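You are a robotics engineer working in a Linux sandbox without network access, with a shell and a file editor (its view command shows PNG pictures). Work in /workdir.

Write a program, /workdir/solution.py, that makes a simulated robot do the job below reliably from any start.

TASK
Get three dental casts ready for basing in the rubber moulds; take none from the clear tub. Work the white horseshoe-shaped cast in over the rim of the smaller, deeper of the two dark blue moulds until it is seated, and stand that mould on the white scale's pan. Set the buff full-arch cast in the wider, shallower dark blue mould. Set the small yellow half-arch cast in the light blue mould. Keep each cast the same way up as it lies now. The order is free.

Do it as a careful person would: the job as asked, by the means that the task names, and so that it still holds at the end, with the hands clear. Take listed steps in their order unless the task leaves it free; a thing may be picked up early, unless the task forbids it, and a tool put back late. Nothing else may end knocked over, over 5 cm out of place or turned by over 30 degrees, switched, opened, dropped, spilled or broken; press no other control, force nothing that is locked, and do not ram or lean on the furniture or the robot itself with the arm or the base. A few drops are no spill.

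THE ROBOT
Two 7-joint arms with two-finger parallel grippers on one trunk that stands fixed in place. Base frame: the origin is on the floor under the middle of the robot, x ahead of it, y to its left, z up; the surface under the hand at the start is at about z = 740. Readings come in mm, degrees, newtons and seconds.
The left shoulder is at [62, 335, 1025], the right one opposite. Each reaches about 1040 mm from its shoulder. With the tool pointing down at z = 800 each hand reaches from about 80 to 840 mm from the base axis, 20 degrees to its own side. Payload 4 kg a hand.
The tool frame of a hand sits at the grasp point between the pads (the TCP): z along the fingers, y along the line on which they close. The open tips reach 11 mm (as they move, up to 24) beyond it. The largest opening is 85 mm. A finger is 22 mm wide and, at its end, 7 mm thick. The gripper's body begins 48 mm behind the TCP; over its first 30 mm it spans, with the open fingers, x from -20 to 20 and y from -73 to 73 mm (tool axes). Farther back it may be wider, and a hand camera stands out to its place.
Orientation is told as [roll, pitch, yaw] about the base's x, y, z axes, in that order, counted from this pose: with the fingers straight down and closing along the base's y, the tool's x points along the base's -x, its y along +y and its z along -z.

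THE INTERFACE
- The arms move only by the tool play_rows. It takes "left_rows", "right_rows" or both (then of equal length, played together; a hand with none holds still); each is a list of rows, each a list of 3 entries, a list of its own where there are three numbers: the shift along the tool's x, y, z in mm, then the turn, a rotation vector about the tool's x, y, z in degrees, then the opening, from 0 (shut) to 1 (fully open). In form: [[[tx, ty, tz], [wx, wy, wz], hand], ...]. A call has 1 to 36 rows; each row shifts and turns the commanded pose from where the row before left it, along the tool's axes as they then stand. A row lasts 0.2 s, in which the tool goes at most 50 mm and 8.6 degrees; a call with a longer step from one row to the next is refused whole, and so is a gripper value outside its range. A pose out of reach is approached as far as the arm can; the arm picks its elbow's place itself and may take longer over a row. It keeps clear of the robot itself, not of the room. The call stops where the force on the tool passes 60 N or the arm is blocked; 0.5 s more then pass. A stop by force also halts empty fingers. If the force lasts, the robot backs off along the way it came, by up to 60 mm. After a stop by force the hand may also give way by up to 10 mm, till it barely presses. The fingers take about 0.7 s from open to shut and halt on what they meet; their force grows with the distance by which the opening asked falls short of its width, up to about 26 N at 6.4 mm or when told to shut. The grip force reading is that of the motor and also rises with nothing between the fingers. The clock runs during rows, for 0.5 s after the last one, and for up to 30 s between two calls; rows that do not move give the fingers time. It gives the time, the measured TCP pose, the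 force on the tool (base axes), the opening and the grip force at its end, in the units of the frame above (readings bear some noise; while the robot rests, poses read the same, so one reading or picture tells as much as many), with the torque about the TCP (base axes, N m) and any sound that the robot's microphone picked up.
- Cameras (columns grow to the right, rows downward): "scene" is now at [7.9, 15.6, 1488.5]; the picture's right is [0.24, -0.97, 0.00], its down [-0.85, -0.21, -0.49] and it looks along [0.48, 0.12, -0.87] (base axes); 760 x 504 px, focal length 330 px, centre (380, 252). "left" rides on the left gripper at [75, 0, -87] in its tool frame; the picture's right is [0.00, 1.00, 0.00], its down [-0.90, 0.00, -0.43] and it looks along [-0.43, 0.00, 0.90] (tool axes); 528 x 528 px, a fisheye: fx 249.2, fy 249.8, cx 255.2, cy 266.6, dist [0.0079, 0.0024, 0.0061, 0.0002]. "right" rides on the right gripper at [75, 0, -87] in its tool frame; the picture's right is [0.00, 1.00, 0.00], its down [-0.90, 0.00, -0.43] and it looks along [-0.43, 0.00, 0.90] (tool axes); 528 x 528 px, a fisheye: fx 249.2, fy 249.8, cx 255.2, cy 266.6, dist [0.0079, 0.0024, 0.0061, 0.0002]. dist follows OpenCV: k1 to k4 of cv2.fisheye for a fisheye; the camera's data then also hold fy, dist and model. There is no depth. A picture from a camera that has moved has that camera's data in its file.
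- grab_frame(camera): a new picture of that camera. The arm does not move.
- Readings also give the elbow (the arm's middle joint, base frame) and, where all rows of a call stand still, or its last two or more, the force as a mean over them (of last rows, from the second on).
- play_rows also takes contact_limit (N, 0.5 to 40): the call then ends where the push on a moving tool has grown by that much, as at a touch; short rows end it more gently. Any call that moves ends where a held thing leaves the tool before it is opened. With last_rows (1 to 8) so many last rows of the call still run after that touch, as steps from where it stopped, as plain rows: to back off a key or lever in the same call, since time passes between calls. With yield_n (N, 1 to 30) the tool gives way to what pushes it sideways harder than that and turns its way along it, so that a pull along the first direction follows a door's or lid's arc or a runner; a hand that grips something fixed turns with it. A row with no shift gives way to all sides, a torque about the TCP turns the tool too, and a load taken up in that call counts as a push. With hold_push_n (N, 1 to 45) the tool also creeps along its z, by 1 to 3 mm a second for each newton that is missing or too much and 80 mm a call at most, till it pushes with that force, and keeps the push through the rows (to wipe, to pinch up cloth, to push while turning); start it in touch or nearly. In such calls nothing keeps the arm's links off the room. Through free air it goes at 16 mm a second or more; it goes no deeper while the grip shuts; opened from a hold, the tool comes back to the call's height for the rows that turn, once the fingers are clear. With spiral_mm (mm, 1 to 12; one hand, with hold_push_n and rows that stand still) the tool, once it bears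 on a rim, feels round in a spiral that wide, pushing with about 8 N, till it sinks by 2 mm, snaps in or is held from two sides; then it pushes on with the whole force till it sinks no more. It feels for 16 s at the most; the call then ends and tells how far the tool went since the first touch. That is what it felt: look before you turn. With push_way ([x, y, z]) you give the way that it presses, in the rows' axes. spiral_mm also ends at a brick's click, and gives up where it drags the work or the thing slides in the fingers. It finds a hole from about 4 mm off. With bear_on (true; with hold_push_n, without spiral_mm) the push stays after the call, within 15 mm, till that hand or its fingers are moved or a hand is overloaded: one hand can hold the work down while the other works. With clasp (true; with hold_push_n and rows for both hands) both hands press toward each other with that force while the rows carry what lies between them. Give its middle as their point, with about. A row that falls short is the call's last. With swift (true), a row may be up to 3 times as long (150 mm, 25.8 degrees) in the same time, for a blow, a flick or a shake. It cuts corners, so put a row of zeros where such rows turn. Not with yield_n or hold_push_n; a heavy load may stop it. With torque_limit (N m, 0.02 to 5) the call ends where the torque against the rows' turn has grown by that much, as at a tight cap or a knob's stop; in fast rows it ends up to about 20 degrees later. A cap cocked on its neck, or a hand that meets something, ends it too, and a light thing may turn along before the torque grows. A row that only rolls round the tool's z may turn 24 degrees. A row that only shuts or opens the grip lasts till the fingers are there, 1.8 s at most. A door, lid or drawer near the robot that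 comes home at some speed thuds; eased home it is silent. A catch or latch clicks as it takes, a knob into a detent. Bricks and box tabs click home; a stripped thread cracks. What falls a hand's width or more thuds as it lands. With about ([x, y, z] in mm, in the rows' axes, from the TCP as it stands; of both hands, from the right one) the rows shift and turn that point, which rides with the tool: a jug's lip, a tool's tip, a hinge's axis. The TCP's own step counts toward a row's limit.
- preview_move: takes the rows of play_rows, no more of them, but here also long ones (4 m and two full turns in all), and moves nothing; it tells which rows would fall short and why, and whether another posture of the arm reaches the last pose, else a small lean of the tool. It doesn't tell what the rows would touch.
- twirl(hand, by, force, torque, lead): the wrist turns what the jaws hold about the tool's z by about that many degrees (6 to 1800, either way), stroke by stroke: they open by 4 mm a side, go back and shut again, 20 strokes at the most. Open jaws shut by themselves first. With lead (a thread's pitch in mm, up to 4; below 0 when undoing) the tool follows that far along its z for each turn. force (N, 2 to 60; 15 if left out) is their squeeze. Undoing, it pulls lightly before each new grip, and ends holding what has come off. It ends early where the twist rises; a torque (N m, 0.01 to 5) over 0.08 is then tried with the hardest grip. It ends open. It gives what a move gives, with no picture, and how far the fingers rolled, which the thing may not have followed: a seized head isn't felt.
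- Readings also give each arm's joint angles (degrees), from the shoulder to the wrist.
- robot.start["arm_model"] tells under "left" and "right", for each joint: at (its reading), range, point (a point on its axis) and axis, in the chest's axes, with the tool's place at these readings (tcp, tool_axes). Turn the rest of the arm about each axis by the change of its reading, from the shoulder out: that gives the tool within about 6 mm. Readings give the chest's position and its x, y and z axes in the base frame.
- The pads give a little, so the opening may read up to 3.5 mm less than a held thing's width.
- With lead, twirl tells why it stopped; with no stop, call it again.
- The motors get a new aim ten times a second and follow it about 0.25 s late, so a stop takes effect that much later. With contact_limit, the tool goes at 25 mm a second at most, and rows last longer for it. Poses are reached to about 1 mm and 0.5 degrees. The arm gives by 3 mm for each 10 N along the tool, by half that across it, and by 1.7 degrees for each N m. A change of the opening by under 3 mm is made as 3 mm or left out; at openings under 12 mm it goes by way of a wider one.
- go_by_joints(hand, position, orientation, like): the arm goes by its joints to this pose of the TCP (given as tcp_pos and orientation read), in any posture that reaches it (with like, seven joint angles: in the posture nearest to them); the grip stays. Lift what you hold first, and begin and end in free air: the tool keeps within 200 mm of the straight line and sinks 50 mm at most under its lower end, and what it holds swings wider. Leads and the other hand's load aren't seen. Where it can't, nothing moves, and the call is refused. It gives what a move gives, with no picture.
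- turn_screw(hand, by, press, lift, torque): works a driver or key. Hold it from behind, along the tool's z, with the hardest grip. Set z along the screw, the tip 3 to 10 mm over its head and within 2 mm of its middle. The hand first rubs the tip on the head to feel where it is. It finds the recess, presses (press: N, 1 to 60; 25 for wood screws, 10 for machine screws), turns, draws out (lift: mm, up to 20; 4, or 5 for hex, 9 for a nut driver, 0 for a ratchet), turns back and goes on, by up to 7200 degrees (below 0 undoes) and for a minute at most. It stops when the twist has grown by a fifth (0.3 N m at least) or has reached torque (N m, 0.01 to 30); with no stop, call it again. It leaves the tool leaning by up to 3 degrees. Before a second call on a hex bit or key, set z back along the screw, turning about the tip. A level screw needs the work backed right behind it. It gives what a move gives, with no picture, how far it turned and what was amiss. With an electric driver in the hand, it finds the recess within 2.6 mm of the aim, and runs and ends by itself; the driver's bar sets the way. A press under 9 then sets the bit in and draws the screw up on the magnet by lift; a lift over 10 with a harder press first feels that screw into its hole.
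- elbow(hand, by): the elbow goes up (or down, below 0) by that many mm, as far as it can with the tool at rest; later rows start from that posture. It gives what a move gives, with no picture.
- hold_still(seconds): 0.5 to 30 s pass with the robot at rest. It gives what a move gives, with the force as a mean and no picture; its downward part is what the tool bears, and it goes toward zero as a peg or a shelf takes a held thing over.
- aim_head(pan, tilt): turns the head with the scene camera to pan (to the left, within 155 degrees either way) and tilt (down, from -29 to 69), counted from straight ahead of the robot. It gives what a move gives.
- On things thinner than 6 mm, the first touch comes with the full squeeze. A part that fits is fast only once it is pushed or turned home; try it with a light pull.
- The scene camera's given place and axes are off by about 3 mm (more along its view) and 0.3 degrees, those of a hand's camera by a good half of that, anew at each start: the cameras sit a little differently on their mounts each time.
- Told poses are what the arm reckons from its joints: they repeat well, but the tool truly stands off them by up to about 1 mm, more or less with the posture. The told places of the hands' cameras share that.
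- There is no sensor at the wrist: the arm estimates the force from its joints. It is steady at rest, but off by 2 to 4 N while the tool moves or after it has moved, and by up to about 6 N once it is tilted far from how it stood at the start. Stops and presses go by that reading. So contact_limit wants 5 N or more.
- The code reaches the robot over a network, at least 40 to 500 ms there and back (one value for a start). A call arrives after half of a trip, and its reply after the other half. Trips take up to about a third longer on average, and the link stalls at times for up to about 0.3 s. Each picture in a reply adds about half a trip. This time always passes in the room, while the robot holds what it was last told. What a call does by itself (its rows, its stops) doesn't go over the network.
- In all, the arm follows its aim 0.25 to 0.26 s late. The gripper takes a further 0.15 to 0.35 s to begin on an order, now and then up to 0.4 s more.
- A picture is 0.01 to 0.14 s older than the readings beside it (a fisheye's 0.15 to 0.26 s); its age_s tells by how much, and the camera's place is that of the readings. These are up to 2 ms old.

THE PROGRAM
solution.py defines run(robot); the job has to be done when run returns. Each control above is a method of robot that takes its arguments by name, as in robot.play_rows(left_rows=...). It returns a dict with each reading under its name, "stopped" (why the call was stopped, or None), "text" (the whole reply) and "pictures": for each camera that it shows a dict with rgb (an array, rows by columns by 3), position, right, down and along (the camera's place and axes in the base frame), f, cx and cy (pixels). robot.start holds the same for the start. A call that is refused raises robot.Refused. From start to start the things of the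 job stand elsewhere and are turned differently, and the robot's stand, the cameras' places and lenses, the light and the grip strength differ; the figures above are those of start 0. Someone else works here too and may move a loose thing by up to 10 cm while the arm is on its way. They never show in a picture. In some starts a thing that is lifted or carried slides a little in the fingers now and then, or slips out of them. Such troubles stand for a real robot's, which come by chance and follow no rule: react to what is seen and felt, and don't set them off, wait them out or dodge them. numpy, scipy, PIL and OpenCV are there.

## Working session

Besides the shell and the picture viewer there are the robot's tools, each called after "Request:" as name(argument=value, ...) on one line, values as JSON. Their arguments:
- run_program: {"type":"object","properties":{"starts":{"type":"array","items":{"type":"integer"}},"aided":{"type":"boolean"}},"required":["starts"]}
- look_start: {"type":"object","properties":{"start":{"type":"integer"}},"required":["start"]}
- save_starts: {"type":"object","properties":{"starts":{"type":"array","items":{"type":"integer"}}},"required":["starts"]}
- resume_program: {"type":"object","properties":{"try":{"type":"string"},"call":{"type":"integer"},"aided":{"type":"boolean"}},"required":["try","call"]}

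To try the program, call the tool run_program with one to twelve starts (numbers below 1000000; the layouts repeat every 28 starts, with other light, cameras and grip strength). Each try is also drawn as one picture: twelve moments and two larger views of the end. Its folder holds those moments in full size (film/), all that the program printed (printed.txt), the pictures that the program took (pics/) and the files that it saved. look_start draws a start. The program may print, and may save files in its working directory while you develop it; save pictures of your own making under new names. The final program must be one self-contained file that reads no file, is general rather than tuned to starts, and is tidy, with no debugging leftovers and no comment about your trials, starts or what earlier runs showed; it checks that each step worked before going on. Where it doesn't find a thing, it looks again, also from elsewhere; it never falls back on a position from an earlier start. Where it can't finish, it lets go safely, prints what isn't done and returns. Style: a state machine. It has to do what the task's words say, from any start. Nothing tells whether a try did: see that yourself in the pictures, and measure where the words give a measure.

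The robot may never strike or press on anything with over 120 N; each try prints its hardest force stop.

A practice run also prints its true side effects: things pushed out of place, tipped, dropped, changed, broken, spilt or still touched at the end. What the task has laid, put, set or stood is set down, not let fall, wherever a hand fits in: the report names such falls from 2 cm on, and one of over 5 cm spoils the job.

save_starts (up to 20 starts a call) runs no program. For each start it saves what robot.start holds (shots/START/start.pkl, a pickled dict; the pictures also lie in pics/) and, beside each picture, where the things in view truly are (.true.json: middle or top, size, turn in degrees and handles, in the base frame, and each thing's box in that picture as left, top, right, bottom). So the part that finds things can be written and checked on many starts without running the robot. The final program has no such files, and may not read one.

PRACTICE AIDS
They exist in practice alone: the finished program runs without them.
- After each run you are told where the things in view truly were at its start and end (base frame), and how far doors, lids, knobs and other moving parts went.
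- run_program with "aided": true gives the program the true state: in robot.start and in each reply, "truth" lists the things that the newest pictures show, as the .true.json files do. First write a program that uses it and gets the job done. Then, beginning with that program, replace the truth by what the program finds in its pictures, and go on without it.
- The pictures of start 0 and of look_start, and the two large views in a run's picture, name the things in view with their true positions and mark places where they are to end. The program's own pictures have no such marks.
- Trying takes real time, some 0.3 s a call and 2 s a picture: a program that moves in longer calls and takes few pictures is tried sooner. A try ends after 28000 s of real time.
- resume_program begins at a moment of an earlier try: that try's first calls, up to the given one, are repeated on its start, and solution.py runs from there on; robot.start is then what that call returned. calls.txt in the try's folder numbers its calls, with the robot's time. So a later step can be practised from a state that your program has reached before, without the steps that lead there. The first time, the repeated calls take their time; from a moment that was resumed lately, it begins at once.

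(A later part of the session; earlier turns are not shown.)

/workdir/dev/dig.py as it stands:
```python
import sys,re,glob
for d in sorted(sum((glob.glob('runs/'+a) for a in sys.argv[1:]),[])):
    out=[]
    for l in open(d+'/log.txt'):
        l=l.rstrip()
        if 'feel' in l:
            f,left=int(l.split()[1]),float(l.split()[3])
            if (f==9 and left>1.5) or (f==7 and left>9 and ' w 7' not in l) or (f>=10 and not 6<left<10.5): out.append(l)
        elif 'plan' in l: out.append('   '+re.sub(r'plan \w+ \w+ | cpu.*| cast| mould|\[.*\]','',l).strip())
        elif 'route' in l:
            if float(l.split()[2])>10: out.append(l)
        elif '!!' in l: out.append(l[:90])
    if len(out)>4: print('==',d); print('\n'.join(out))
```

Request:
run_program(starts=[280,303,305,306,308,309,311,316,321,323,327,328])

```text
start 280: the program ran to its end; ended at 205 s after 109 calls; force stops 0; side effects: none; picture: runs/046_start280/film.png
truly, at the start (base frame, mm): white lower cast middle [528.0, 259.0, 752.0], turned -88.0 degrees; medium base former middle [535.0, 157.0, 754.0], turned 111.0 degrees; kitchen scale pan top [558.0, -200.0, 758.0], turned -90.0 degrees; buff upper cast middle [623.0, 306.0, 754.0], turned -78.0 degrees; large base former middle [735.0, -21.0, 750.0], turned 105.0 degrees; numbered yellow part cast middle [418.0, 309.0, 751.0], turned -46.0 degrees; small base former middle [372.0, 29.0, 756.0], turned 99.0 degrees; blue impression tray middle [601.0, 471.0, 782.0], turned 139.0 degrees; yellow cast scrap middle [595.0, 424.0, 778.0], turned -130.0 degrees; yellow cast scrap middle [578.0, 445.0, 774.0], turned -121.0 degrees; white cast scrap middle [542.0, 456.0, 767.0], turned -66.0 degrees; kitchen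 scale middle [540.0, -200.0, 749.0], turned -90.0 degrees; yellow cast scrap middle [591.0, 494.0, 784.0], turned -157.0 degrees; yellow cast scrap middle [572.0, 494.0, 772.0], turned -146.0 degrees; buff cast scrap middle [574.0, 467.0, 765.0], turned -144.0 degrees; clear tub middle [604.0, 465.0, 774.0], turned -148.0 degrees
truly, at the end (base frame, mm): white lower cast middle [557.0, -200.0, 773.0], turned 94.0 degrees; medium base former middle [558.0, -201.0, 772.0], turned 91.0 degrees; kitchen scale pan top [558.0, -200.0, 758.0], turned -90.0 degrees; buff upper cast middle [735.0, -24.0, 758.0], turned -87.0 degrees; large base former middle [735.0, -21.0, 750.0], turned 105.0 degrees; numbered yellow part cast middle [377.0, 25.0, 755.0], turned 175.0 degrees; small base former middle [372.0, 29.0, 756.0], turned 99.0 degrees; hollow printed model middle [406.0, 393.0, 754.0], turned -90.0 degrees; printed arch model middle [438.0, 512.0, 751.0], turned -90.0 degrees; white cast scrap middle [542.0, 456.0, 767.0], turned -66.0 degrees; collet ring middle [438.0, 644.0, 753.0], turned to 0.0 degrees (shut 0.0, open 60.0); handpiece middle [434.0, 648.0, 753.0], turned 53.0 degrees; yellow cast scrap middle [572.0, 494.0, 772.0], turned -146.0 degrees; yellow cast scrap middle [578.0, 445.0, 774.0], turned -121.0 degrees; yellow cast scrap middle [591.0, 494.0, 784.0], turned -157.0 degrees; blue impression tray middle [601.0, 471.0, 782.0], turned 139.0 degrees
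truly, parts that move: collet ring turns from 0 (shut) to 60 (open) degrees: 0 at the start, 0 to 0 on the way, 0 at the end; kitchen scale tare button slides from 0 (shut) to 2 (open) mm: -0 at the start, -0 to -0 on the way, -0 at the end
Done: the three casts are in their moulds, and the deep mould stands on the scale.

start 303: the program ran to its end; ended at 219 s after 111 calls; force stops 0; side effects: none; picture: runs/046_start303/film.png
truly, at the start (base frame, mm): white lower cast middle [658.0, 109.0, 752.0], turned 7.0 degrees; medium base former middle [549.0, 120.0, 754.0], turned 40.0 degrees; kitchen scale pan top [608.0, -250.0, 758.0], turned -90.0 degrees; buff upper cast middle [804.0, 175.0, 754.0], turned -55.0 degrees; large base former middle [820.0, -169.0, 750.0], turned -124.0 degrees; numbered yellow part cast middle [455.0, 149.0, 751.0], turned 169.0 degrees; small base former middle [457.0, -73.0, 756.0], turned 86.0 degrees; white cast scrap middle [592.0, 406.0, 767.0], turned -66.0 degrees; yellow cast scrap middle [645.0, 374.0, 778.0], turned -130.0 degrees; yellow cast scrap middle [628.0, 395.0, 774.0], turned -121.0 degrees; hollow printed model middle [456.0, 343.0, 754.0], turned -90.0 degrees; blue impression tray middle [651.0, 421.0, 782.0], turned 139.0 degrees; buff cast scrap middle [623.0, 417.0, 765.0], turned -144.0 degrees; yellow upper cast middle [635.0, 383.0, 757.0], turned 33.0 degrees; yellow cast scrap middle [641.0, 444.0, 784.0], turned -157.0 degrees; yellow cast scrap middle [622.0, 444.0, 772.0], turned -146.0 degrees
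truly, at the end (base frame, mm): white lower cast middle [603.0, -249.0, 773.0], turned 91.0 degrees; medium base former middle [606.0, -249.0, 772.0], turned 91.0 degrees; kitchen scale pan top [608.0, -250.0, 758.0], turned -90.0 degrees; buff upper cast middle [822.0, -171.0, 758.0], turned -35.0 degrees; large base former middle [820.0, -169.0, 750.0], turned -124.0 degrees; numbered yellow part cast middle [459.0, -80.0, 755.0], turned 161.0 degrees; small base former middle [457.0, -73.0, 756.0], turned 86.0 degrees; printed arch model middle [488.0, 462.0, 751.0], turned -90.0 degrees; hollow printed model middle [456.0, 343.0, 754.0], turned -90.0 degrees; handpiece middle [484.0, 598.0, 753.0], turned 53.0 degrees; collet ring middle [488.0, 594.0, 753.0], turned to 0.0 degrees (shut 0.0, open 60.0); kitchen scale tare button middle [504.0, -305.0, 759.0], slid to -0.0 (shut 0.0, open 2.0); white cast scrap middle [592.0, 406.0, 767.0], turned -66.0 degrees; yellow cast scrap middle [622.0, 444.0, 772.0], turned -146.0 degrees; yellow cast scrap middle [641.0, 444.0, 784.0], turned -157.0 degrees; yellow cast scrap middle [628.0, 395.0, 774.0], turned -121.0 degrees
truly, parts that move: collet ring turns from 0 (shut) to 60 (open) degrees: 0 at the start, 0 to 0 on the way, 0 at the end; kitchen scale tare button slides from 0 (shut) to 2 (open) mm: -0 at the start, -0 to -0 on the way, -0 at the end
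Done: the three casts are in their moulds, and the deep mould stands on the scale.

start 305: the program ran to its end; ended at 196 s after 109 calls; force stops 0; side effects: none; picture: runs/046_start305/film.png
truly, at the start (base frame, mm): white lower cast middle [526.0, 302.0, 752.0], turned 25.0 degrees; medium base former middle [639.0, 195.0, 754.0], turned 150.0 degrees; kitchen scale pan top [558.0, -150.0, 758.0], turned -90.0 degrees; buff upper cast middle [805.0, 422.0, 754.0], turned -37.0 degrees; large base former middle [762.0, -74.0, 750.0], turned 73.0 degrees; numbered yellow part cast middle [330.0, 300.0, 751.0], turned -24.0 degrees; small base former middle [445.0, 71.0, 756.0], turned -168.0 degrees; hollow printed model middle [406.0, 443.0, 754.0], turned -90.0 degrees; kitchen scale tare button middle [454.0, -205.0, 759.0], slid to -0.0 (shut 0.0, open 2.0); yellow cast scrap middle [595.0, 474.0, 778.0], turned -130.0 degrees; white cast scrap middle [542.0, 506.0, 767.0], turned -66.0 degrees; yellow cast scrap middle [578.0, 495.0, 774.0], turned -121.0 degrees; kitchen scale middle [540.0, -150.0, 749.0], turned -90.0 degrees; blue impression tray middle [601.0, 521.0, 782.0], turned 139.0 degrees; yellow upper cast middle [585.0, 483.0, 757.0], turned 33.0 degrees; yellow cast scrap middle [591.0, 544.0, 784.0], turned -157.0 degrees
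truly, at the end (base frame, mm): white lower cast middle [556.0, -149.0, 773.0], turned 92.0 degrees; medium base former middle [558.0, -148.0, 772.0], turned 91.0 degrees; kitchen scale pan top [558.0, -150.0, 758.0], turned -90.0 degrees; buff upper cast middle [758.0, -71.0, 758.0], turned -98.0 degrees; large base former middle [762.0, -74.0, 750.0], turned 73.0 degrees; numbered yellow part cast middle [446.0, 75.0, 755.0], turned -97.0 degrees; small base former middle [445.0, 71.0, 756.0], turned -168.0 degrees; hollow printed model middle [406.0, 443.0, 754.0], turned -90.0 degrees; printed arch model middle [438.0, 562.0, 751.0], turned -90.0 degrees; white cast scrap middle [542.0, 506.0, 767.0], turned -66.0 degrees; yellow cast scrap middle [578.0, 495.0, 774.0], turned -121.0 degrees; yellow cast scrap middle [572.0, 544.0, 772.0], turned -146.0 degrees; blue impression tray middle [601.0, 521.0, 782.0], turned 139.0 degrees; yellow cast scrap middle [595.0, 474.0, 778.0], turned -130.0 degrees; yellow cast scrap middle [591.0, 544.0, 784.0], turned -157.0 degrees; collet ring middle [438.0, 694.0, 753.0], turned to 0.0 degrees (shut 0.0, open 60.0)
truly, parts that move: kitchen scale tare button slides from 0 (shut) to 2 (open) mm: -0 at the start, -0 to -0 on the way, -0 at the end; collet ring turns from 0 (shut) to 60 (open) degrees: 0 at the start, 0 to 0 on the way, 0 at the end
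Done: the three casts are in their moulds, and the deep mould stands on the scale.

start 306: the program ran to its end; ended at 242 s after 126 calls; force stops 0; side effects: none; picture: runs/046_start306/film.png
truly, at the start (base frame, mm): white lower cast middle [644.0, 186.0, 752.0], turned 169.0 degrees; medium base former middle [475.0, 164.0, 754.0], turned -80.0 degrees; kitchen scale pan top [658.0, -250.0, 758.0], turned -90.0 degrees; buff upper cast middle [873.0, 323.0, 754.0], turned 129.0 degrees; large base former middle [882.0, -115.0, 750.0], turned 58.0 degrees; numbered yellow part cast middle [621.0, 88.0, 751.0], turned 22.0 degrees; small base former middle [485.0, -59.0, 756.0], turned -123.0 degrees; kitchen scale middle [640.0, -250.0, 749.0], turned -90.0 degrees; kitchen scale tare button middle [554.0, -305.0, 759.0], slid to -0.0 (shut 0.0, open 2.0); hollow printed model middle [506.0, 343.0, 754.0], turned -90.0 degrees; white cast scrap middle [642.0, 406.0, 767.0], turned -66.0 degrees; printed arch model middle [538.0, 462.0, 751.0], turned -90.0 degrees; yellow cast scrap middle [695.0, 374.0, 778.0], turned -130.0 degrees; yellow cast scrap middle [678.0, 395.0, 774.0], turned -121.0 degrees; blue impression tray middle [701.0, 421.0, 782.0], turned 139.0 degrees; pumice jar lid middle [840.0, 40.0, 811.0], turned -90.0 degrees
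truly, at the end (base frame, mm): white lower cast middle [656.0, -250.0, 773.0], turned 88.0 degrees; medium base former middle [658.0, -251.0, 772.0], turned 89.0 degrees; kitchen scale pan top [658.0, -250.0, 758.0], turned -90.0 degrees; buff upper cast middle [878.0, -111.0, 758.0], turned -114.0 degrees; large base former middle [882.0, -115.0, 750.0], turned 58.0 degrees; numbered yellow part cast middle [488.0, -51.0, 755.0], turned -55.0 degrees; small base former middle [485.0, -59.0, 756.0], turned -123.0 degrees; printed arch model middle [538.0, 462.0, 751.0], turned -90.0 degrees; hollow printed model middle [506.0, 343.0, 754.0], turned -90.0 degrees; handpiece middle [534.0, 598.0, 753.0], turned 53.0 degrees; collet ring middle [538.0, 594.0, 753.0], turned to 0.0 degrees (shut 0.0, open 60.0); kitchen scale tare button middle [554.0, -305.0, 759.0], slid to -0.0 (shut 0.0, open 2.0); white cast scrap middle [642.0, 406.0, 767.0], turned -66.0 degrees; yellow cast scrap middle [672.0, 444.0, 772.0], turned -146.0 degrees; yellow cast scrap middle [691.0, 444.0, 784.0], turned -157.0 degrees; yellow cast scrap middle [678.0, 395.0, 774.0], turned -121.0 degrees
truly, parts that move: kitchen scale tare button slides from 0 (shut) to 2 (open) mm: -0 at the start, -0 to -0 on the way, -0 at the end; collet ring turns from 0 (shut) to 60 (open) degrees: 0 at the start, 0 to 0 on the way, 0 at the end
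Done: the three casts are in their moulds, and the deep mould stands on the scale.

start 308: the program ran to its end; ended at 223 s after 109 calls; force stops 0; side effects: none; picture: runs/046_start308/film.png
truly, at the start (base frame, mm): white lower cast middle [528.0, 259.0, 752.0], turned -88.0 degrees; medium base former middle [535.0, 157.0, 754.0], turned 111.0 degrees; kitchen scale pan top [558.0, -200.0, 758.0], turned -90.0 degrees; buff upper cast middle [623.0, 306.0, 754.0], turned -78.0 degrees; large base former middle [735.0, -21.0, 750.0], turned 105.0 degrees; numbered yellow part cast middle [418.0, 309.0, 751.0], turned -46.0 degrees; small base former middle [372.0, 29.0, 756.0], turned 99.0 degrees; kitchen scale middle [540.0, -200.0, 749.0], turned -90.0 degrees; hollow printed model middle [406.0, 393.0, 754.0], turned -90.0 degrees; kitchen scale tare button middle [454.0, -255.0, 759.0], slid to -0.0 (shut 0.0, open 2.0); pumice jar lid middle [740.0, 90.0, 811.0], turned -90.0 degrees; yellow cast scrap middle [595.0, 424.0, 778.0], turned -130.0 degrees; white cast scrap middle [542.0, 456.0, 767.0], turned -66.0 degrees; yellow cast scrap middle [578.0, 445.0, 774.0], turned -121.0 degrees; blue impression tray middle [601.0, 471.0, 782.0], turned 139.0 degrees; yellow upper cast middle [585.0, 433.0, 757.0], turned 33.0 degrees
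truly, at the end (base frame, mm): white lower cast middle [553.0, -200.0, 773.0], turned 90.0 degrees; medium base former middle [556.0, -200.0, 772.0], turned 90.0 degrees; kitchen scale pan top [558.0, -200.0, 758.0], turned -90.0 degrees; buff upper cast middle [735.0, -26.0, 758.0], turned -87.0 degrees; large base former middle [735.0, -21.0, 750.0], turned 105.0 degrees; numbered yellow part cast middle [377.0, 24.0, 755.0], turned 174.0 degrees; small base former middle [372.0, 29.0, 756.0], turned 99.0 degrees; hollow printed model middle [406.0, 393.0, 754.0], turned -90.0 degrees; printed arch model middle [438.0, 512.0, 751.0], turned -90.0 degrees; white cast scrap middle [542.0, 456.0, 767.0], turned -66.0 degrees; collet ring middle [438.0, 644.0, 753.0], turned to 0.0 degrees (shut 0.0, open 60.0); handpiece middle [434.0, 648.0, 753.0], turned 53.0 degrees; yellow cast scrap middle [572.0, 494.0, 772.0], turned -146.0 degrees; yellow cast scrap middle [578.0, 445.0, 774.0], turned -121.0 degrees; yellow cast scrap middle [591.0, 494.0, 784.0], turned -157.0 degrees; blue impression tray middle [601.0, 471.0, 782.0], turned 139.0 degrees
truly, parts that move: kitchen scale tare button slides from 0 (shut) to 2 (open) mm: -0 at the start, -0 to -0 on the way, -0 at the end; collet ring turns from 0 (shut) to 60 (open) degrees: 0 at the start, 0 to 0 on the way, 0 at the end
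Done: the three casts are in their moulds, and the deep mould stands on the scale.

start 309: the program ran to its end; ended at 316 s after 160 calls; force stops 0; side effects: none; picture: runs/046_start309/film.png
truly, at the start (base frame, mm): white lower cast middle [775.0, 327.0, 752.0], turned -1.0 degrees; medium base former middle [643.0, 156.0, 754.0], turned -92.0 degrees; kitchen scale pan top [658.0, -200.0, 758.0], turned -90.0 degrees; buff upper cast middle [527.0, 286.0, 754.0], turned 151.0 degrees; large base former middle [707.0, 24.0, 750.0], turned -103.0 degrees; numbered yellow part cast middle [492.0, 79.0, 751.0], turned -46.0 degrees; small base former middle [559.0, -14.0, 756.0], turned 179.0 degrees; kitchen scale tare button middle [554.0, -255.0, 759.0], slid to -0.0 (shut 0.0, open 2.0); kitchen scale middle [640.0, -200.0, 749.0], turned -90.0 degrees; handpiece middle [534.0, 648.0, 753.0], turned 53.0 degrees; collet ring middle [538.0, 644.0, 753.0], turned to 0.0 degrees (shut 0.0, open 60.0); pink wax rod middle [578.0, 678.0, 742.0], turned -141.0 degrees; printed arch model middle [538.0, 512.0, 751.0], turned -90.0 degrees; bench brush middle [830.0, -350.0, 779.0], turned -80.0 degrees; pumice jar lid middle [840.0, 90.0, 811.0], turned -90.0 degrees; hollow printed model middle [506.0, 393.0, 754.0], turned -90.0 degrees
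truly, at the end (base frame, mm): white lower cast middle [661.0, -200.0, 773.0], turned -61.0 degrees; medium base former middle [658.0, -201.0, 772.0], turned -61.0 degrees; kitchen scale pan top [658.0, -200.0, 758.0], turned -90.0 degrees; buff upper cast middle [710.0, 22.0, 758.0], turned 87.0 degrees; large base former middle [707.0, 24.0, 750.0], turned -103.0 degrees; numbered yellow part cast middle [565.0, -9.0, 755.0], turned -109.0 degrees; small base former middle [559.0, -14.0, 756.0], turned 179.0 degrees; hollow printed model middle [506.0, 393.0, 754.0], turned -90.0 degrees; printed arch model middle [538.0, 512.0, 751.0], turned -90.0 degrees; handpiece middle [534.0, 648.0, 753.0], turned 53.0 degrees; collet ring middle [538.0, 644.0, 753.0], turned to 0.0 degrees (shut 0.0, open 60.0); white cast scrap middle [642.0, 456.0, 767.0], turned -66.0 degrees; kitchen scale tare button middle [554.0, -255.0, 759.0], slid to -0.0 (shut 0.0, open 2.0); yellow cast scrap middle [672.0, 494.0, 772.0], turned -146.0 degrees; pink wax rod middle [578.0, 678.0, 742.0], turned -141.0 degrees; yellow cast scrap middle [677.0, 446.0, 774.0], turned -121.0 degrees
truly, parts that move: kitchen scale tare button slides from 0 (shut) to 2 (open) mm: -0 at the start, -0 to -0 on the way, -0 at the end; collet ring turns from 0 (shut) to 60 (open) degrees: 0 at the start, 0 to 0 on the way, 0 at the end
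Setback: the left arm was stopped: stopped in row 5 (left hand): the held thing left the tool; the commanded pose is now the measured one
Setback: the left arm was stopped: stopped in row 5 (left hand): the held thing left the tool; the commanded pose is now the measured one
Done: the three casts are in their moulds, and the deep mould stands on the scale.

start 311: the program ran to its end; ended at 248 s after 123 calls; force stops 0; side effects: none; picture: runs/046_start311/film.png
truly, at the start (base frame, mm): white lower cast middle [479.0, 309.0, 752.0], turned 54.0 degrees; medium base former middle [791.0, 244.0, 754.0], turned 22.0 degrees; kitchen scale pan top [658.0, -150.0, 758.0], turned -90.0 degrees; buff upper cast middle [729.0, 122.0, 754.0], turned -167.0 degrees; large base former middle [888.0, 21.0, 750.0], turned 73.0 degrees; numbered yellow part cast middle [587.0, 223.0, 751.0], turned 39.0 degrees; small base former middle [603.0, 62.0, 756.0], turned -105.0 degrees; kitchen scale tare button middle [554.0, -205.0, 759.0], slid to -0.0 (shut 0.0, open 2.0); kitchen scale middle [640.0, -150.0, 749.0], turned -90.0 degrees; hollow printed model middle [506.0, 443.0, 754.0], turned -90.0 degrees; white cast scrap middle [642.0, 506.0, 767.0], turned -66.0 degrees; yellow cast scrap middle [678.0, 495.0, 774.0], turned -121.0 degrees; yellow cast scrap middle [695.0, 474.0, 778.0], turned -130.0 degrees; printed arch model middle [538.0, 562.0, 751.0], turned -90.0 degrees; blue impression tray middle [701.0, 521.0, 782.0], turned 139.0 degrees; buff cast scrap middle [674.0, 517.0, 765.0], turned -144.0 degrees
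truly, at the end (base frame, mm): white lower cast middle [665.0, -145.0, 773.0], turned -60.0 degrees; medium base former middle [663.0, -146.0, 772.0], turned -60.0 degrees; kitchen scale pan top [658.0, -150.0, 758.0], turned -90.0 degrees; buff upper cast middle [884.0, 23.0, 758.0], turned -98.0 degrees; large base former middle [888.0, 21.0, 750.0], turned 73.0 degrees; numbered yellow part cast middle [604.0, 69.0, 755.0], turned -40.0 degrees; small base former middle [603.0, 62.0, 756.0], turned -105.0 degrees; hollow printed model middle [506.0, 443.0, 754.0], turned -90.0 degrees; printed arch model middle [538.0, 562.0, 751.0], turned -90.0 degrees; white cast scrap middle [642.0, 506.0, 767.0], turned -66.0 degrees; collet ring middle [538.0, 694.0, 753.0], turned to 0.0 degrees (shut 0.0, open 60.0); handpiece middle [534.0, 698.0, 753.0], turned 53.0 degrees; yellow cast scrap middle [678.0, 495.0, 774.0], turned -121.0 degrees; yellow cast scrap middle [672.0, 544.0, 772.0], turned -146.0 degrees; kitchen scale tare button middle [554.0, -205.0, 759.0], slid to -0.0 (shut 0.0, open 2.0); blue impression tray middle [701.0, 521.0, 782.0], turned 139.0 degrees
truly, parts that move: kitchen scale tare button slides from 0 (shut) to 2 (open) mm: -0 at the start, -0 to -0 on the way, -0 at the end; collet ring turns from 0 (shut) to 60 (open) degrees: 0 at the start, 0 to 0 on the way, 0 at the end
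Done: the three casts are in their moulds, and the deep mould stands on the scale.

start 316: the program ran to its end; ended at 197 s after 109 calls; force stops 0; side effects: none; picture: runs/046_start316/film.png
truly, at the start (base frame, mm): white lower cast middle [543.0, 257.0, 752.0], turned -104.0 degrees; medium base former middle [640.0, 139.0, 754.0], turned -17.0 degrees; kitchen scale pan top [658.0, -200.0, 758.0], turned -90.0 degrees; buff upper cast middle [797.0, 295.0, 754.0], turned -142.0 degrees; large base former middle [811.0, -26.0, 750.0], turned -112.0 degrees; numbered yellow part cast middle [449.0, 40.0, 751.0], turned -71.0 degrees; small base former middle [628.0, 13.0, 756.0], turned 120.0 degrees; hollow printed model middle [506.0, 393.0, 754.0], turned -90.0 degrees; white cast scrap middle [642.0, 456.0, 767.0], turned -66.0 degrees; yellow cast scrap middle [695.0, 424.0, 778.0], turned -130.0 degrees; yellow cast scrap middle [678.0, 445.0, 774.0], turned -121.0 degrees; printed arch model middle [538.0, 512.0, 751.0], turned -90.0 degrees; blue impression tray middle [701.0, 471.0, 782.0], turned 139.0 degrees; yellow upper cast middle [685.0, 433.0, 757.0], turned 33.0 degrees; yellow cast scrap middle [672.0, 494.0, 772.0], turned -146.0 degrees; yellow cast scrap middle [691.0, 494.0, 784.0], turned -157.0 degrees
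truly, at the end (base frame, mm): white lower cast middle [657.0, -200.0, 773.0], turned 92.0 degrees; medium base former middle [658.0, -200.0, 772.0], turned 91.0 degrees; kitchen scale pan top [658.0, -200.0, 758.0], turned -90.0 degrees; buff upper cast middle [818.0, -26.0, 758.0], turned -83.0 degrees; large base former middle [811.0, -26.0, 750.0], turned -112.0 degrees; numbered yellow part cast middle [634.0, 12.0, 755.0], turned -166.0 degrees; small base former middle [628.0, 13.0, 756.0], turned 120.0 degrees; hollow printed model middle [506.0, 393.0, 754.0], turned -90.0 degrees; printed arch model middle [538.0, 512.0, 751.0], turned -90.0 degrees; handpiece middle [534.0, 648.0, 753.0], turned 53.0 degrees; collet ring middle [538.0, 644.0, 753.0], turned to 0.0 degrees (shut 0.0, open 60.0); white cast scrap middle [642.0, 456.0, 767.0], turned -66.0 degrees; kitchen scale tare button middle [554.0, -255.0, 759.0], slid to -0.0 (shut 0.0, open 2.0); yellow cast scrap middle [672.0, 494.0, 772.0], turned -146.0 degrees; pink wax rod middle [578.0, 678.0, 742.0], turned -141.0 degrees; yellow cast scrap middle [678.0, 445.0, 774.0], turned -121.0 degrees
truly, parts that move: collet ring turns from 0 (shut) to 60 (open) degrees: 0 at the start, 0 to 0 on the way, 0 at the end; kitchen scale tare button slides from 0 (shut) to 2 (open) mm: -0 at the start, -0 to -0 on the way, -0 at the end
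Done: the three casts are in their moulds, and the deep mould stands on the scale.

start 321: the program ran to its end; ended at 314 s after 137 calls; force stops 0; side effects: none; picture: runs/046_start321/film.png
truly, at the start (base frame, mm): white lower cast middle [452.0, 88.0, 752.0], turned 156.0 degrees; medium base former middle [576.0, 98.0, 754.0], turned 154.0 degrees; kitchen scale pan top [558.0, -200.0, 758.0], turned -90.0 degrees; buff upper cast middle [841.0, 88.0, 754.0], turned -97.0 degrees; large base former middle [801.0, -11.0, 750.0], turned 9.0 degrees; numbered yellow part cast middle [363.0, 323.0, 751.0], turned 29.0 degrees; small base former middle [626.0, -39.0, 756.0], turned -95.0 degrees; hollow printed model middle [406.0, 393.0, 754.0], turned -90.0 degrees; yellow cast scrap middle [595.0, 424.0, 778.0], turned -130.0 degrees; kitchen scale tare button middle [454.0, -255.0, 759.0], slid to -0.0 (shut 0.0, open 2.0); kitchen scale middle [540.0, -200.0, 749.0], turned -90.0 degrees; yellow cast scrap middle [578.0, 445.0, 774.0], turned -121.0 degrees; white cast scrap middle [542.0, 456.0, 767.0], turned -66.0 degrees; yellow upper cast middle [585.0, 433.0, 757.0], turned 33.0 degrees; pumice jar lid middle [740.0, 90.0, 811.0], turned -90.0 degrees; blue impression tray middle [601.0, 471.0, 782.0], turned 139.0 degrees
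truly, at the end (base frame, mm): white lower cast middle [555.0, -196.0, 773.0], turned 92.0 degrees; medium base former middle [558.0, -196.0, 772.0], turned 92.0 degrees; kitchen scale pan top [558.0, -200.0, 758.0], turned -90.0 degrees; buff upper cast middle [803.0, -6.0, 758.0], turned -163.0 degrees; large base former middle [801.0, -11.0, 750.0], turned 9.0 degrees; numbered yellow part cast middle [626.0, -32.0, 755.0], turned 133.0 degrees; small base former middle [626.0, -37.0, 756.0], turned -95.0 degrees; hollow printed model middle [406.0, 393.0, 754.0], turned -90.0 degrees; printed arch model middle [438.0, 512.0, 751.0], turned -90.0 degrees; white cast scrap middle [542.0, 456.0, 767.0], turned -66.0 degrees; collet ring middle [438.0, 644.0, 753.0], turned to 0.0 degrees (shut 0.0, open 60.0); handpiece middle [434.0, 648.0, 753.0], turned 53.0 degrees; yellow cast scrap middle [572.0, 494.0, 772.0], turned -146.0 degrees; yellow cast scrap middle [578.0, 445.0, 774.0], turned -121.0 degrees; yellow cast scrap middle [591.0, 494.0, 784.0], turned -157.0 degrees; buff cast scrap middle [574.0, 467.0, 765.0], turned -144.0 degrees
truly, parts that move: kitchen scale tare button slides from 0 (shut) to 2 (open) mm: -0 at the start, -0 to -0 on the way, -0 at the end; collet ring turns from 0 (shut) to 60 (open) degrees: 0 at the start, 0 to 0 on the way, 0 at the end
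Setback: the left arm was stopped: stopped in row 19 (left hand): the held thing left the tool; the commanded pose is now the measured one
Done: the three casts are in their moulds, and the deep mould stands on the scale.

start 323: the program ran to its end; ended at 252 s after 125 calls; force stops 0; side effects: none; picture: runs/046_start323/film.png
truly, at the start (base frame, mm): white lower cast middle [650.0, 181.0, 752.0], turned -20.0 degrees; medium base former middle [368.0, 219.0, 754.0], turned 45.0 degrees; kitchen scale pan top [558.0, -150.0, 758.0], turned -90.0 degrees; buff upper cast middle [824.0, 161.0, 754.0], turned 80.0 degrees; large base former middle [538.0, 57.0, 750.0], turned 70.0 degrees; numbered yellow part cast middle [549.0, 258.0, 751.0], turned 97.0 degrees; small base former middle [395.0, 77.0, 756.0], turned -71.0 degrees; yellow cast scrap middle [595.0, 474.0, 778.0], turned -130.0 degrees; hollow printed model middle [406.0, 443.0, 754.0], turned -90.0 degrees; white cast scrap middle [542.0, 506.0, 767.0], turned -66.0 degrees; yellow cast scrap middle [578.0, 495.0, 774.0], turned -121.0 degrees; blue impression tray middle [601.0, 521.0, 782.0], turned 139.0 degrees; yellow upper cast middle [585.0, 483.0, 757.0], turned 33.0 degrees; buff cast scrap middle [574.0, 517.0, 765.0], turned -144.0 degrees; yellow cast scrap middle [591.0, 544.0, 784.0], turned -157.0 degrees; clear tub middle [604.0, 515.0, 774.0], turned -148.0 degrees
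truly, at the end (base frame, mm): white lower cast middle [555.0, -149.0, 773.0], turned 89.0 degrees; medium base former middle [557.0, -150.0, 772.0], turned 90.0 degrees; kitchen scale pan top [558.0, -150.0, 758.0], turned -90.0 degrees; buff upper cast middle [529.0, 56.0, 758.0], turned 101.0 degrees; large base former middle [538.0, 57.0, 750.0], turned 70.0 degrees; numbered yellow part cast middle [392.0, 82.0, 755.0], turned -3.0 degrees; small base former middle [395.0, 77.0, 756.0], turned -72.0 degrees; hollow printed model middle [406.0, 443.0, 754.0], turned -90.0 degrees; printed arch model middle [438.0, 562.0, 751.0], turned -90.0 degrees; white cast scrap middle [542.0, 506.0, 767.0], turned -66.0 degrees; yellow cast scrap middle [578.0, 495.0, 774.0], turned -121.0 degrees; yellow cast scrap middle [572.0, 544.0, 772.0], turned -146.0 degrees; blue impression tray middle [601.0, 521.0, 782.0], turned 139.0 degrees; yellow cast scrap middle [591.0, 544.0, 784.0], turned -157.0 degrees; yellow cast scrap middle [595.0, 474.0, 778.0], turned -130.0 degrees; collet ring middle [438.0, 694.0, 753.0], turned to 0.0 degrees (shut 0.0, open 60.0)
truly, parts that move: kitchen scale tare button slides from 0 (shut) to 2 (open) mm: -0 at the start, -0 to -0 on the way, -0 at the end; collet ring turns from 0 (shut) to 60 (open) degrees: 0 at the start, 0 to 0 on the way, 0 at the end
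Done: the three casts are in their moulds, and the deep mould stands on the scale.

start 327: the program ran to its end; ended at 546 s after 266 calls; force stops 0; side effects: none; picture: runs/046_start327/film.png
truly, at the start (base frame, mm): white lower cast middle [382.0, 226.0, 752.0], turned 78.0 degrees; medium base former middle [511.0, 316.0, 754.0], turned 173.0 degrees; kitchen scale pan top [608.0, -200.0, 758.0], turned -90.0 degrees; buff upper cast middle [652.0, 327.0, 754.0], turned -85.0 degrees; large base former middle [811.0, -124.0, 750.0], turned 59.0 degrees; numbered yellow part cast middle [472.0, 172.0, 751.0], turned 172.0 degrees; small base former middle [388.0, -87.0, 756.0], turned -71.0 degrees; hollow printed model middle [456.0, 393.0, 754.0], turned -90.0 degrees; white cast scrap middle [592.0, 456.0, 767.0], turned -66.0 degrees; yellow cast scrap middle [627.0, 446.0, 774.0], turned -121.0 degrees; yellow cast scrap middle [645.0, 424.0, 778.0], turned -130.0 degrees; blue impression tray middle [651.0, 472.0, 782.0], turned 139.0 degrees; printed arch model middle [488.0, 512.0, 751.0], turned -90.0 degrees; buff cast scrap middle [623.0, 467.0, 765.0], turned -144.0 degrees; yellow cast scrap middle [622.0, 494.0, 772.0], turned -146.0 degrees; yellow cast scrap middle [641.0, 495.0, 784.0], turned -157.0 degrees
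truly, at the end (base frame, mm): white lower cast middle [609.0, -199.0, 773.0], turned 137.0 degrees; medium base former middle [608.0, -200.0, 772.0], turned 134.0 degrees; kitchen scale pan top [608.0, -200.0, 758.0], turned -90.0 degrees; buff upper cast middle [803.0, -123.0, 758.0], turned -116.0 degrees; large base former middle [811.0, -124.0, 750.0], turned 59.0 degrees; numbered yellow part cast middle [385.0, -81.0, 755.0], turned 3.0 degrees; small base former middle [388.0, -87.0, 756.0], turned -71.0 degrees; hollow printed model middle [456.0, 393.0, 754.0], turned -90.0 degrees; printed arch model middle [488.0, 512.0, 751.0], turned -90.0 degrees; collet ring middle [488.0, 644.0, 753.0], turned to 0.0 degrees (shut 0.0, open 60.0); handpiece middle [484.0, 648.0, 753.0], turned 53.0 degrees; white cast scrap middle [592.0, 456.0, 767.0], turned -66.0 degrees; kitchen scale tare button middle [504.0, -255.0, 759.0], slid to -0.0 (shut 0.0, open 2.0); yellow cast scrap middle [622.0, 494.0, 772.0], turned -146.0 degrees; yellow cast scrap middle [627.0, 446.0, 774.0], turned -121.0 degrees; yellow cast scrap middle [641.0, 495.0, 784.0], turned -157.0 degrees
truly, parts that move: collet ring turns from 0 (shut) to 60 (open) degrees: 0 at the start, 0 to 0 on the way, 0 at the end; kitchen scale tare button slides from 0 (shut) to 2 (open) mm: -0 at the start, -0 to -0 on the way, -0 at the end
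Setback: the left arm was stopped: stopped in row 21 (left hand): the held thing left the tool; the commanded pose is now the measured one
Setback: the left arm was stopped: stopped in row 3 (left hand): the held thing left the tool; the commanded pose is now the measured one
Setback: the left arm was stopped: stopped in row 10 (left hand): the held thing left the tool; the commanded pose is now the measured one
Setback: the right arm was stopped: stopped in row 7 (right hand): the held thing left the tool; the commanded pose is now the measured one
Setback: the left arm was stopped: stopped in row 15 (left hand): the held thing left the tool; the commanded pose is now the measured one
Done: the three casts are in their moulds, and the deep mould stands on the scale.

start 328: the program ran to its end; ended at 260 s after 110 calls; force stops 0; side effects: none; picture: runs/046_start328/film.png
truly, at the start (base frame, mm): white lower cast middle [620.0, 305.0, 752.0], turned 129.0 degrees; medium base former middle [738.0, 223.0, 754.0], turned -104.0 degrees; kitchen scale pan top [608.0, -200.0, 758.0], turned -90.0 degrees; buff upper cast middle [446.0, 279.0, 754.0], turned 112.0 degrees; large base former middle [737.0, -33.0, 750.0], turned 92.0 degrees; numbered yellow part cast middle [563.0, 77.0, 751.0], turned -150.0 degrees; small base former middle [386.0, -173.0, 756.0], turned 65.0 degrees; hollow printed model middle [456.0, 393.0, 754.0], turned -90.0 degrees; yellow cast scrap middle [645.0, 424.0, 778.0], turned -130.0 degrees; yellow cast scrap middle [627.0, 446.0, 774.0], turned -121.0 degrees; white cast scrap middle [592.0, 456.0, 767.0], turned -66.0 degrees; blue impression tray middle [651.0, 472.0, 782.0], turned 139.0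 degrees; yellow upper cast middle [635.0, 433.0, 757.0], turned 33.0 degrees; buff cast scrap middle [623.0, 467.0, 765.0], turned -144.0 degrees; clear tub middle [653.0, 466.0, 774.0], turned -147.0 degrees; yellow cast scrap middle [641.0, 495.0, 784.0], turned -157.0 degrees
truly, at the end (base frame, mm): white lower cast middle [606.0, -197.0, 773.0], turned 107.0 degrees; medium base former middle [608.0, -196.0, 772.0], turned 107.0 degrees; kitchen scale pan top [608.0, -200.0, 758.0], turned -90.0 degrees; buff upper cast middle [731.0, -37.0, 758.0], turned 120.0 degrees; large base former middle [737.0, -33.0, 750.0], turned 92.0 degrees; numbered yellow part cast middle [386.0, -177.0, 755.0], turned 136.0 degrees; small base former middle [386.0, -172.0, 756.0], turned 65.0 degrees; hollow printed model middle [456.0, 393.0, 754.0], turned -90.0 degrees; printed arch model middle [488.0, 512.0, 751.0], turned -90.0 degrees; collet ring middle [488.0, 644.0, 753.0], turned to 0.0 degrees (shut 0.0, open 60.0); handpiece middle [484.0, 648.0, 753.0], turned 53.0 degrees; white cast scrap middle [592.0, 456.0, 767.0], turned -66.0 degrees; kitchen scale tare button middle [504.0, -255.0, 759.0], slid to -0.0 (shut 0.0, open 2.0); yellow cast scrap middle [622.0, 494.0, 772.0], turned -146.0 degrees; yellow cast scrap middle [627.0, 446.0, 774.0], turned -121.0 degrees; yellow cast scrap middle [641.0, 495.0, 784.0], turned -157.0 degrees
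truly, parts that move: collet ring turns from 0 (shut) to 60 (open) degrees: 0 at the start, 0 to 0 on the way, 0 at the end; kitchen scale tare button slides from 0 (shut) to 2 (open) mm: -0 at the start, -0 to -0 on the way, -0 at the end
Done: the three casts are in their moulds, and the deep mould stands on the scale.
```

```bash
cd /workdir && python3 dev/dig.py '046*'
```

```text
== runs/046_start305
   yellow: right tilt 0 dir 0/2 cost 6.4 -> light blue
   buff: left tilt 30 dir -14/14 cost 3.5 -> wide
    route clash 100.0 via [631.8, 231.7, 864.7, 9.2, 30.0] goal [748.6, 23.0, 819.9, -20.6, 30.0]
   white: left tilt 0 dir 0/14 cost 1.4 -> deep
   deep: left tilt 0 dir 90/10 cost 0.2 -> scale
== runs/046_start306
   yellow: left tilt 0 dir 0/2 cost 1.3 -> light blue
   buff: left tilt 25 dir 150/11 cost 12.2 -> None
    feel 7 left 17.88 F [0.5, 1.1, 2.0] w 64.9 touch
   buff: right tilt 30 dir 22/13 cost 3.8 -> wide
   white: left tilt 0 dir 0/14 cost 1.4 -> deep
   deep: right tilt 0 dir 90/10 cost 0.5 -> scale
== runs/046_start309
   yellow: left tilt 0 dir 0/2 cost 1.3 -> light blue
   buff: left tilt 10 dir 22/13 cost 1.0 -> wide
   white: left tilt 10 dir 90/2 cost 11.2 -> None
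  !! Setback('the left arm was stopped: stopped in row 5 (left hand): the held thing left 
   white: left tilt 0 dir 0/14 cost 1.4 -> deep
  !! Setback('the left arm was stopped: stopped in row 5 (left hand): the held thing left 
   white: left tilt 0 dir 0/14 cost 55.0 -> deep
    route clash 52.04 via [642.8, 264.2, 862.6, 53.9, -0.2] goal [547.8, 162.2, 818.2, -3.4, 0.0]
   deep: left tilt 25 dir 90/10 cost 2.1 -> scale
== runs/046_start311
   yellow: left tilt 0 dir 0/2 cost 1.3 -> light blue
   buff: left tilt 30 dir -14/14 cost 4.5 -> wide
   deep: left tilt 30 dir 90/10 cost 12.2 -> None
    feel 7 left 10.08 F [0.4, -0.5, 2.0] w 65.1 touch
   white: left tilt 0 dir 0/14 cost 1.6 -> deep
   deep: left tilt 18 dir 90/10 cost 1.3 -> scale
== runs/046_start321
   yellow: left tilt 10 dir 0/2 cost 5.0 -> light blue
  !! Setback('the left arm was stopped: stopped in row 19 (left hand): the held thing left
   yellow: left tilt 18 dir 98/2 cost 60.2 -> light blue
   buff: left tilt 30 dir 22/13 cost 53.8 -> wide
   white: left tilt 0 dir 0/14 cost 1.4 -> deep
   yellow: left tilt 18 dir 98/2 cost 60.2 -> light blue
   buff: left tilt 30 dir 22/13 cost 53.8 -> wide
   deep: right tilt 0 dir 90/10 cost 0.5 -> scale
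   yellow: left tilt 18 dir 98/2 cost 60.2 -> light blue
   buff: left tilt 30 dir 22/13 cost 53.8 -> wide
    route clash 48.96 via [589.6, 279.4, 910.5, 21.7, 15.0] goal [838.8, 90.0, 819.7, 16.8, 30.0]
    route clash 49.26 via [773.1, 30.2, 839.4, -15.4, 30.1] goal [711.0, -31.1, 820.4, -47.2, 30.0]
   yellow: left tilt 18 dir 98/2 cost 60.2 -> light blue
== runs/046_start323
   yellow: left tilt 0 dir 0/2 cost 1.4 -> light blue
   buff: left tilt 25 dir 22/13 cost 34.1 -> wide
   white: left tilt 0 dir 90/2 cost 11.9 -> None
    feel 7 left 11.57 F [1.4, 1.4, 1.0] w 31.9 touch
   buff: left tilt 25 dir 22/13 cost 34.1 -> wide
   white: right tilt 10 dir 0/14 cost 2.9 -> deep
   buff: left tilt 25 dir 22/13 cost 34.1 -> wide
   deep: right tilt 0 dir 90/10 cost 0.5 -> scale
   buff: left tilt 25 dir 22/13 cost 34.1 -> wide
== runs/046_start327
   yellow: left tilt 0 dir 0/2 cost 1.3 -> light blue
  !! Setback('the left arm was stopped: stopped in row 21 (left hand): the held thing left
   yellow: right tilt 0 dir 0/2 cost 3.9 -> light blue
  !! lying 156 [467.0, 70.1, 740.0, 23.6] 0.59
   yellow: left tilt -45 dir 82/2 cost 6.5 -> None
  !! lying 156 [468.4, 76.3, 740.0, 24.4] 0.51
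  !! Setback('the left arm was stopped: stopped in row 3 (left hand): the held thing left 
   yellow: left tilt -35 dir 82/2 cost 3.5 -> None
  !! lying 156 [457.0, 72.5, 740.0, 19.9] 0.51
    feel 7 left 10.1 F [1.0, 1.0, 1.1] w 63.6 touch
   yellow: left tilt 10 dir 0/2 cost 4.2 -> light blue
  !! Setback('the left arm was stopped: stopped in row 10 (left hand): the held thing left
   yellow: right tilt 0 dir 0/2 cost 5.9 -> light blue
   buff: left tilt 18 dir 42/2 cost 9.4 -> None
    feel 7 left 10.82 F [1.4, -0.7, -0.3] w 55.7 touch
   buff: right tilt 18 dir 22/13 cost 2.1 -> wide
  !! Setback('the right arm was stopped: stopped in row 7 (right hand): the held thing lef
   white: left tilt 0 dir 0/14 cost 4.8 -> deep
  !! Setback('the left arm was stopped: stopped in row 15 (left hand): the held thing left
   white: left tilt 10 dir 0/14 cost 4.4 -> deep
    feel 10 left 4.81 F [0.5, -0.5, -0.3] w 12.0 touch
   deep: left tilt 10 dir 90/10 cost 8.5 -> scale
```

```bash
cd /workdir && ls && cat dev/mk.sh && wc -l src/* && ls -d tries/* 2>/dev/null | tail -20
```

```text
__pycache__
dev
pics
runs
shots
solution.py
src
start0
view
cd /workdir; cat src/[a-g]_*.py > dev/main.py
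if [ "$1" = final ]; then cp dev/main.py solution.py; else cat dev/main.py dev/hook.py > solution.py; fi
python3 -m py_compile solution.py
   91 src/a_geom.py
  199 src/b_models.py
  260 src/c_vision.py
  327 src/d_bench.py
  135 src/e_arm.py
  203 src/f_plan.py
  361 src/g_job.py
 1576 total
```

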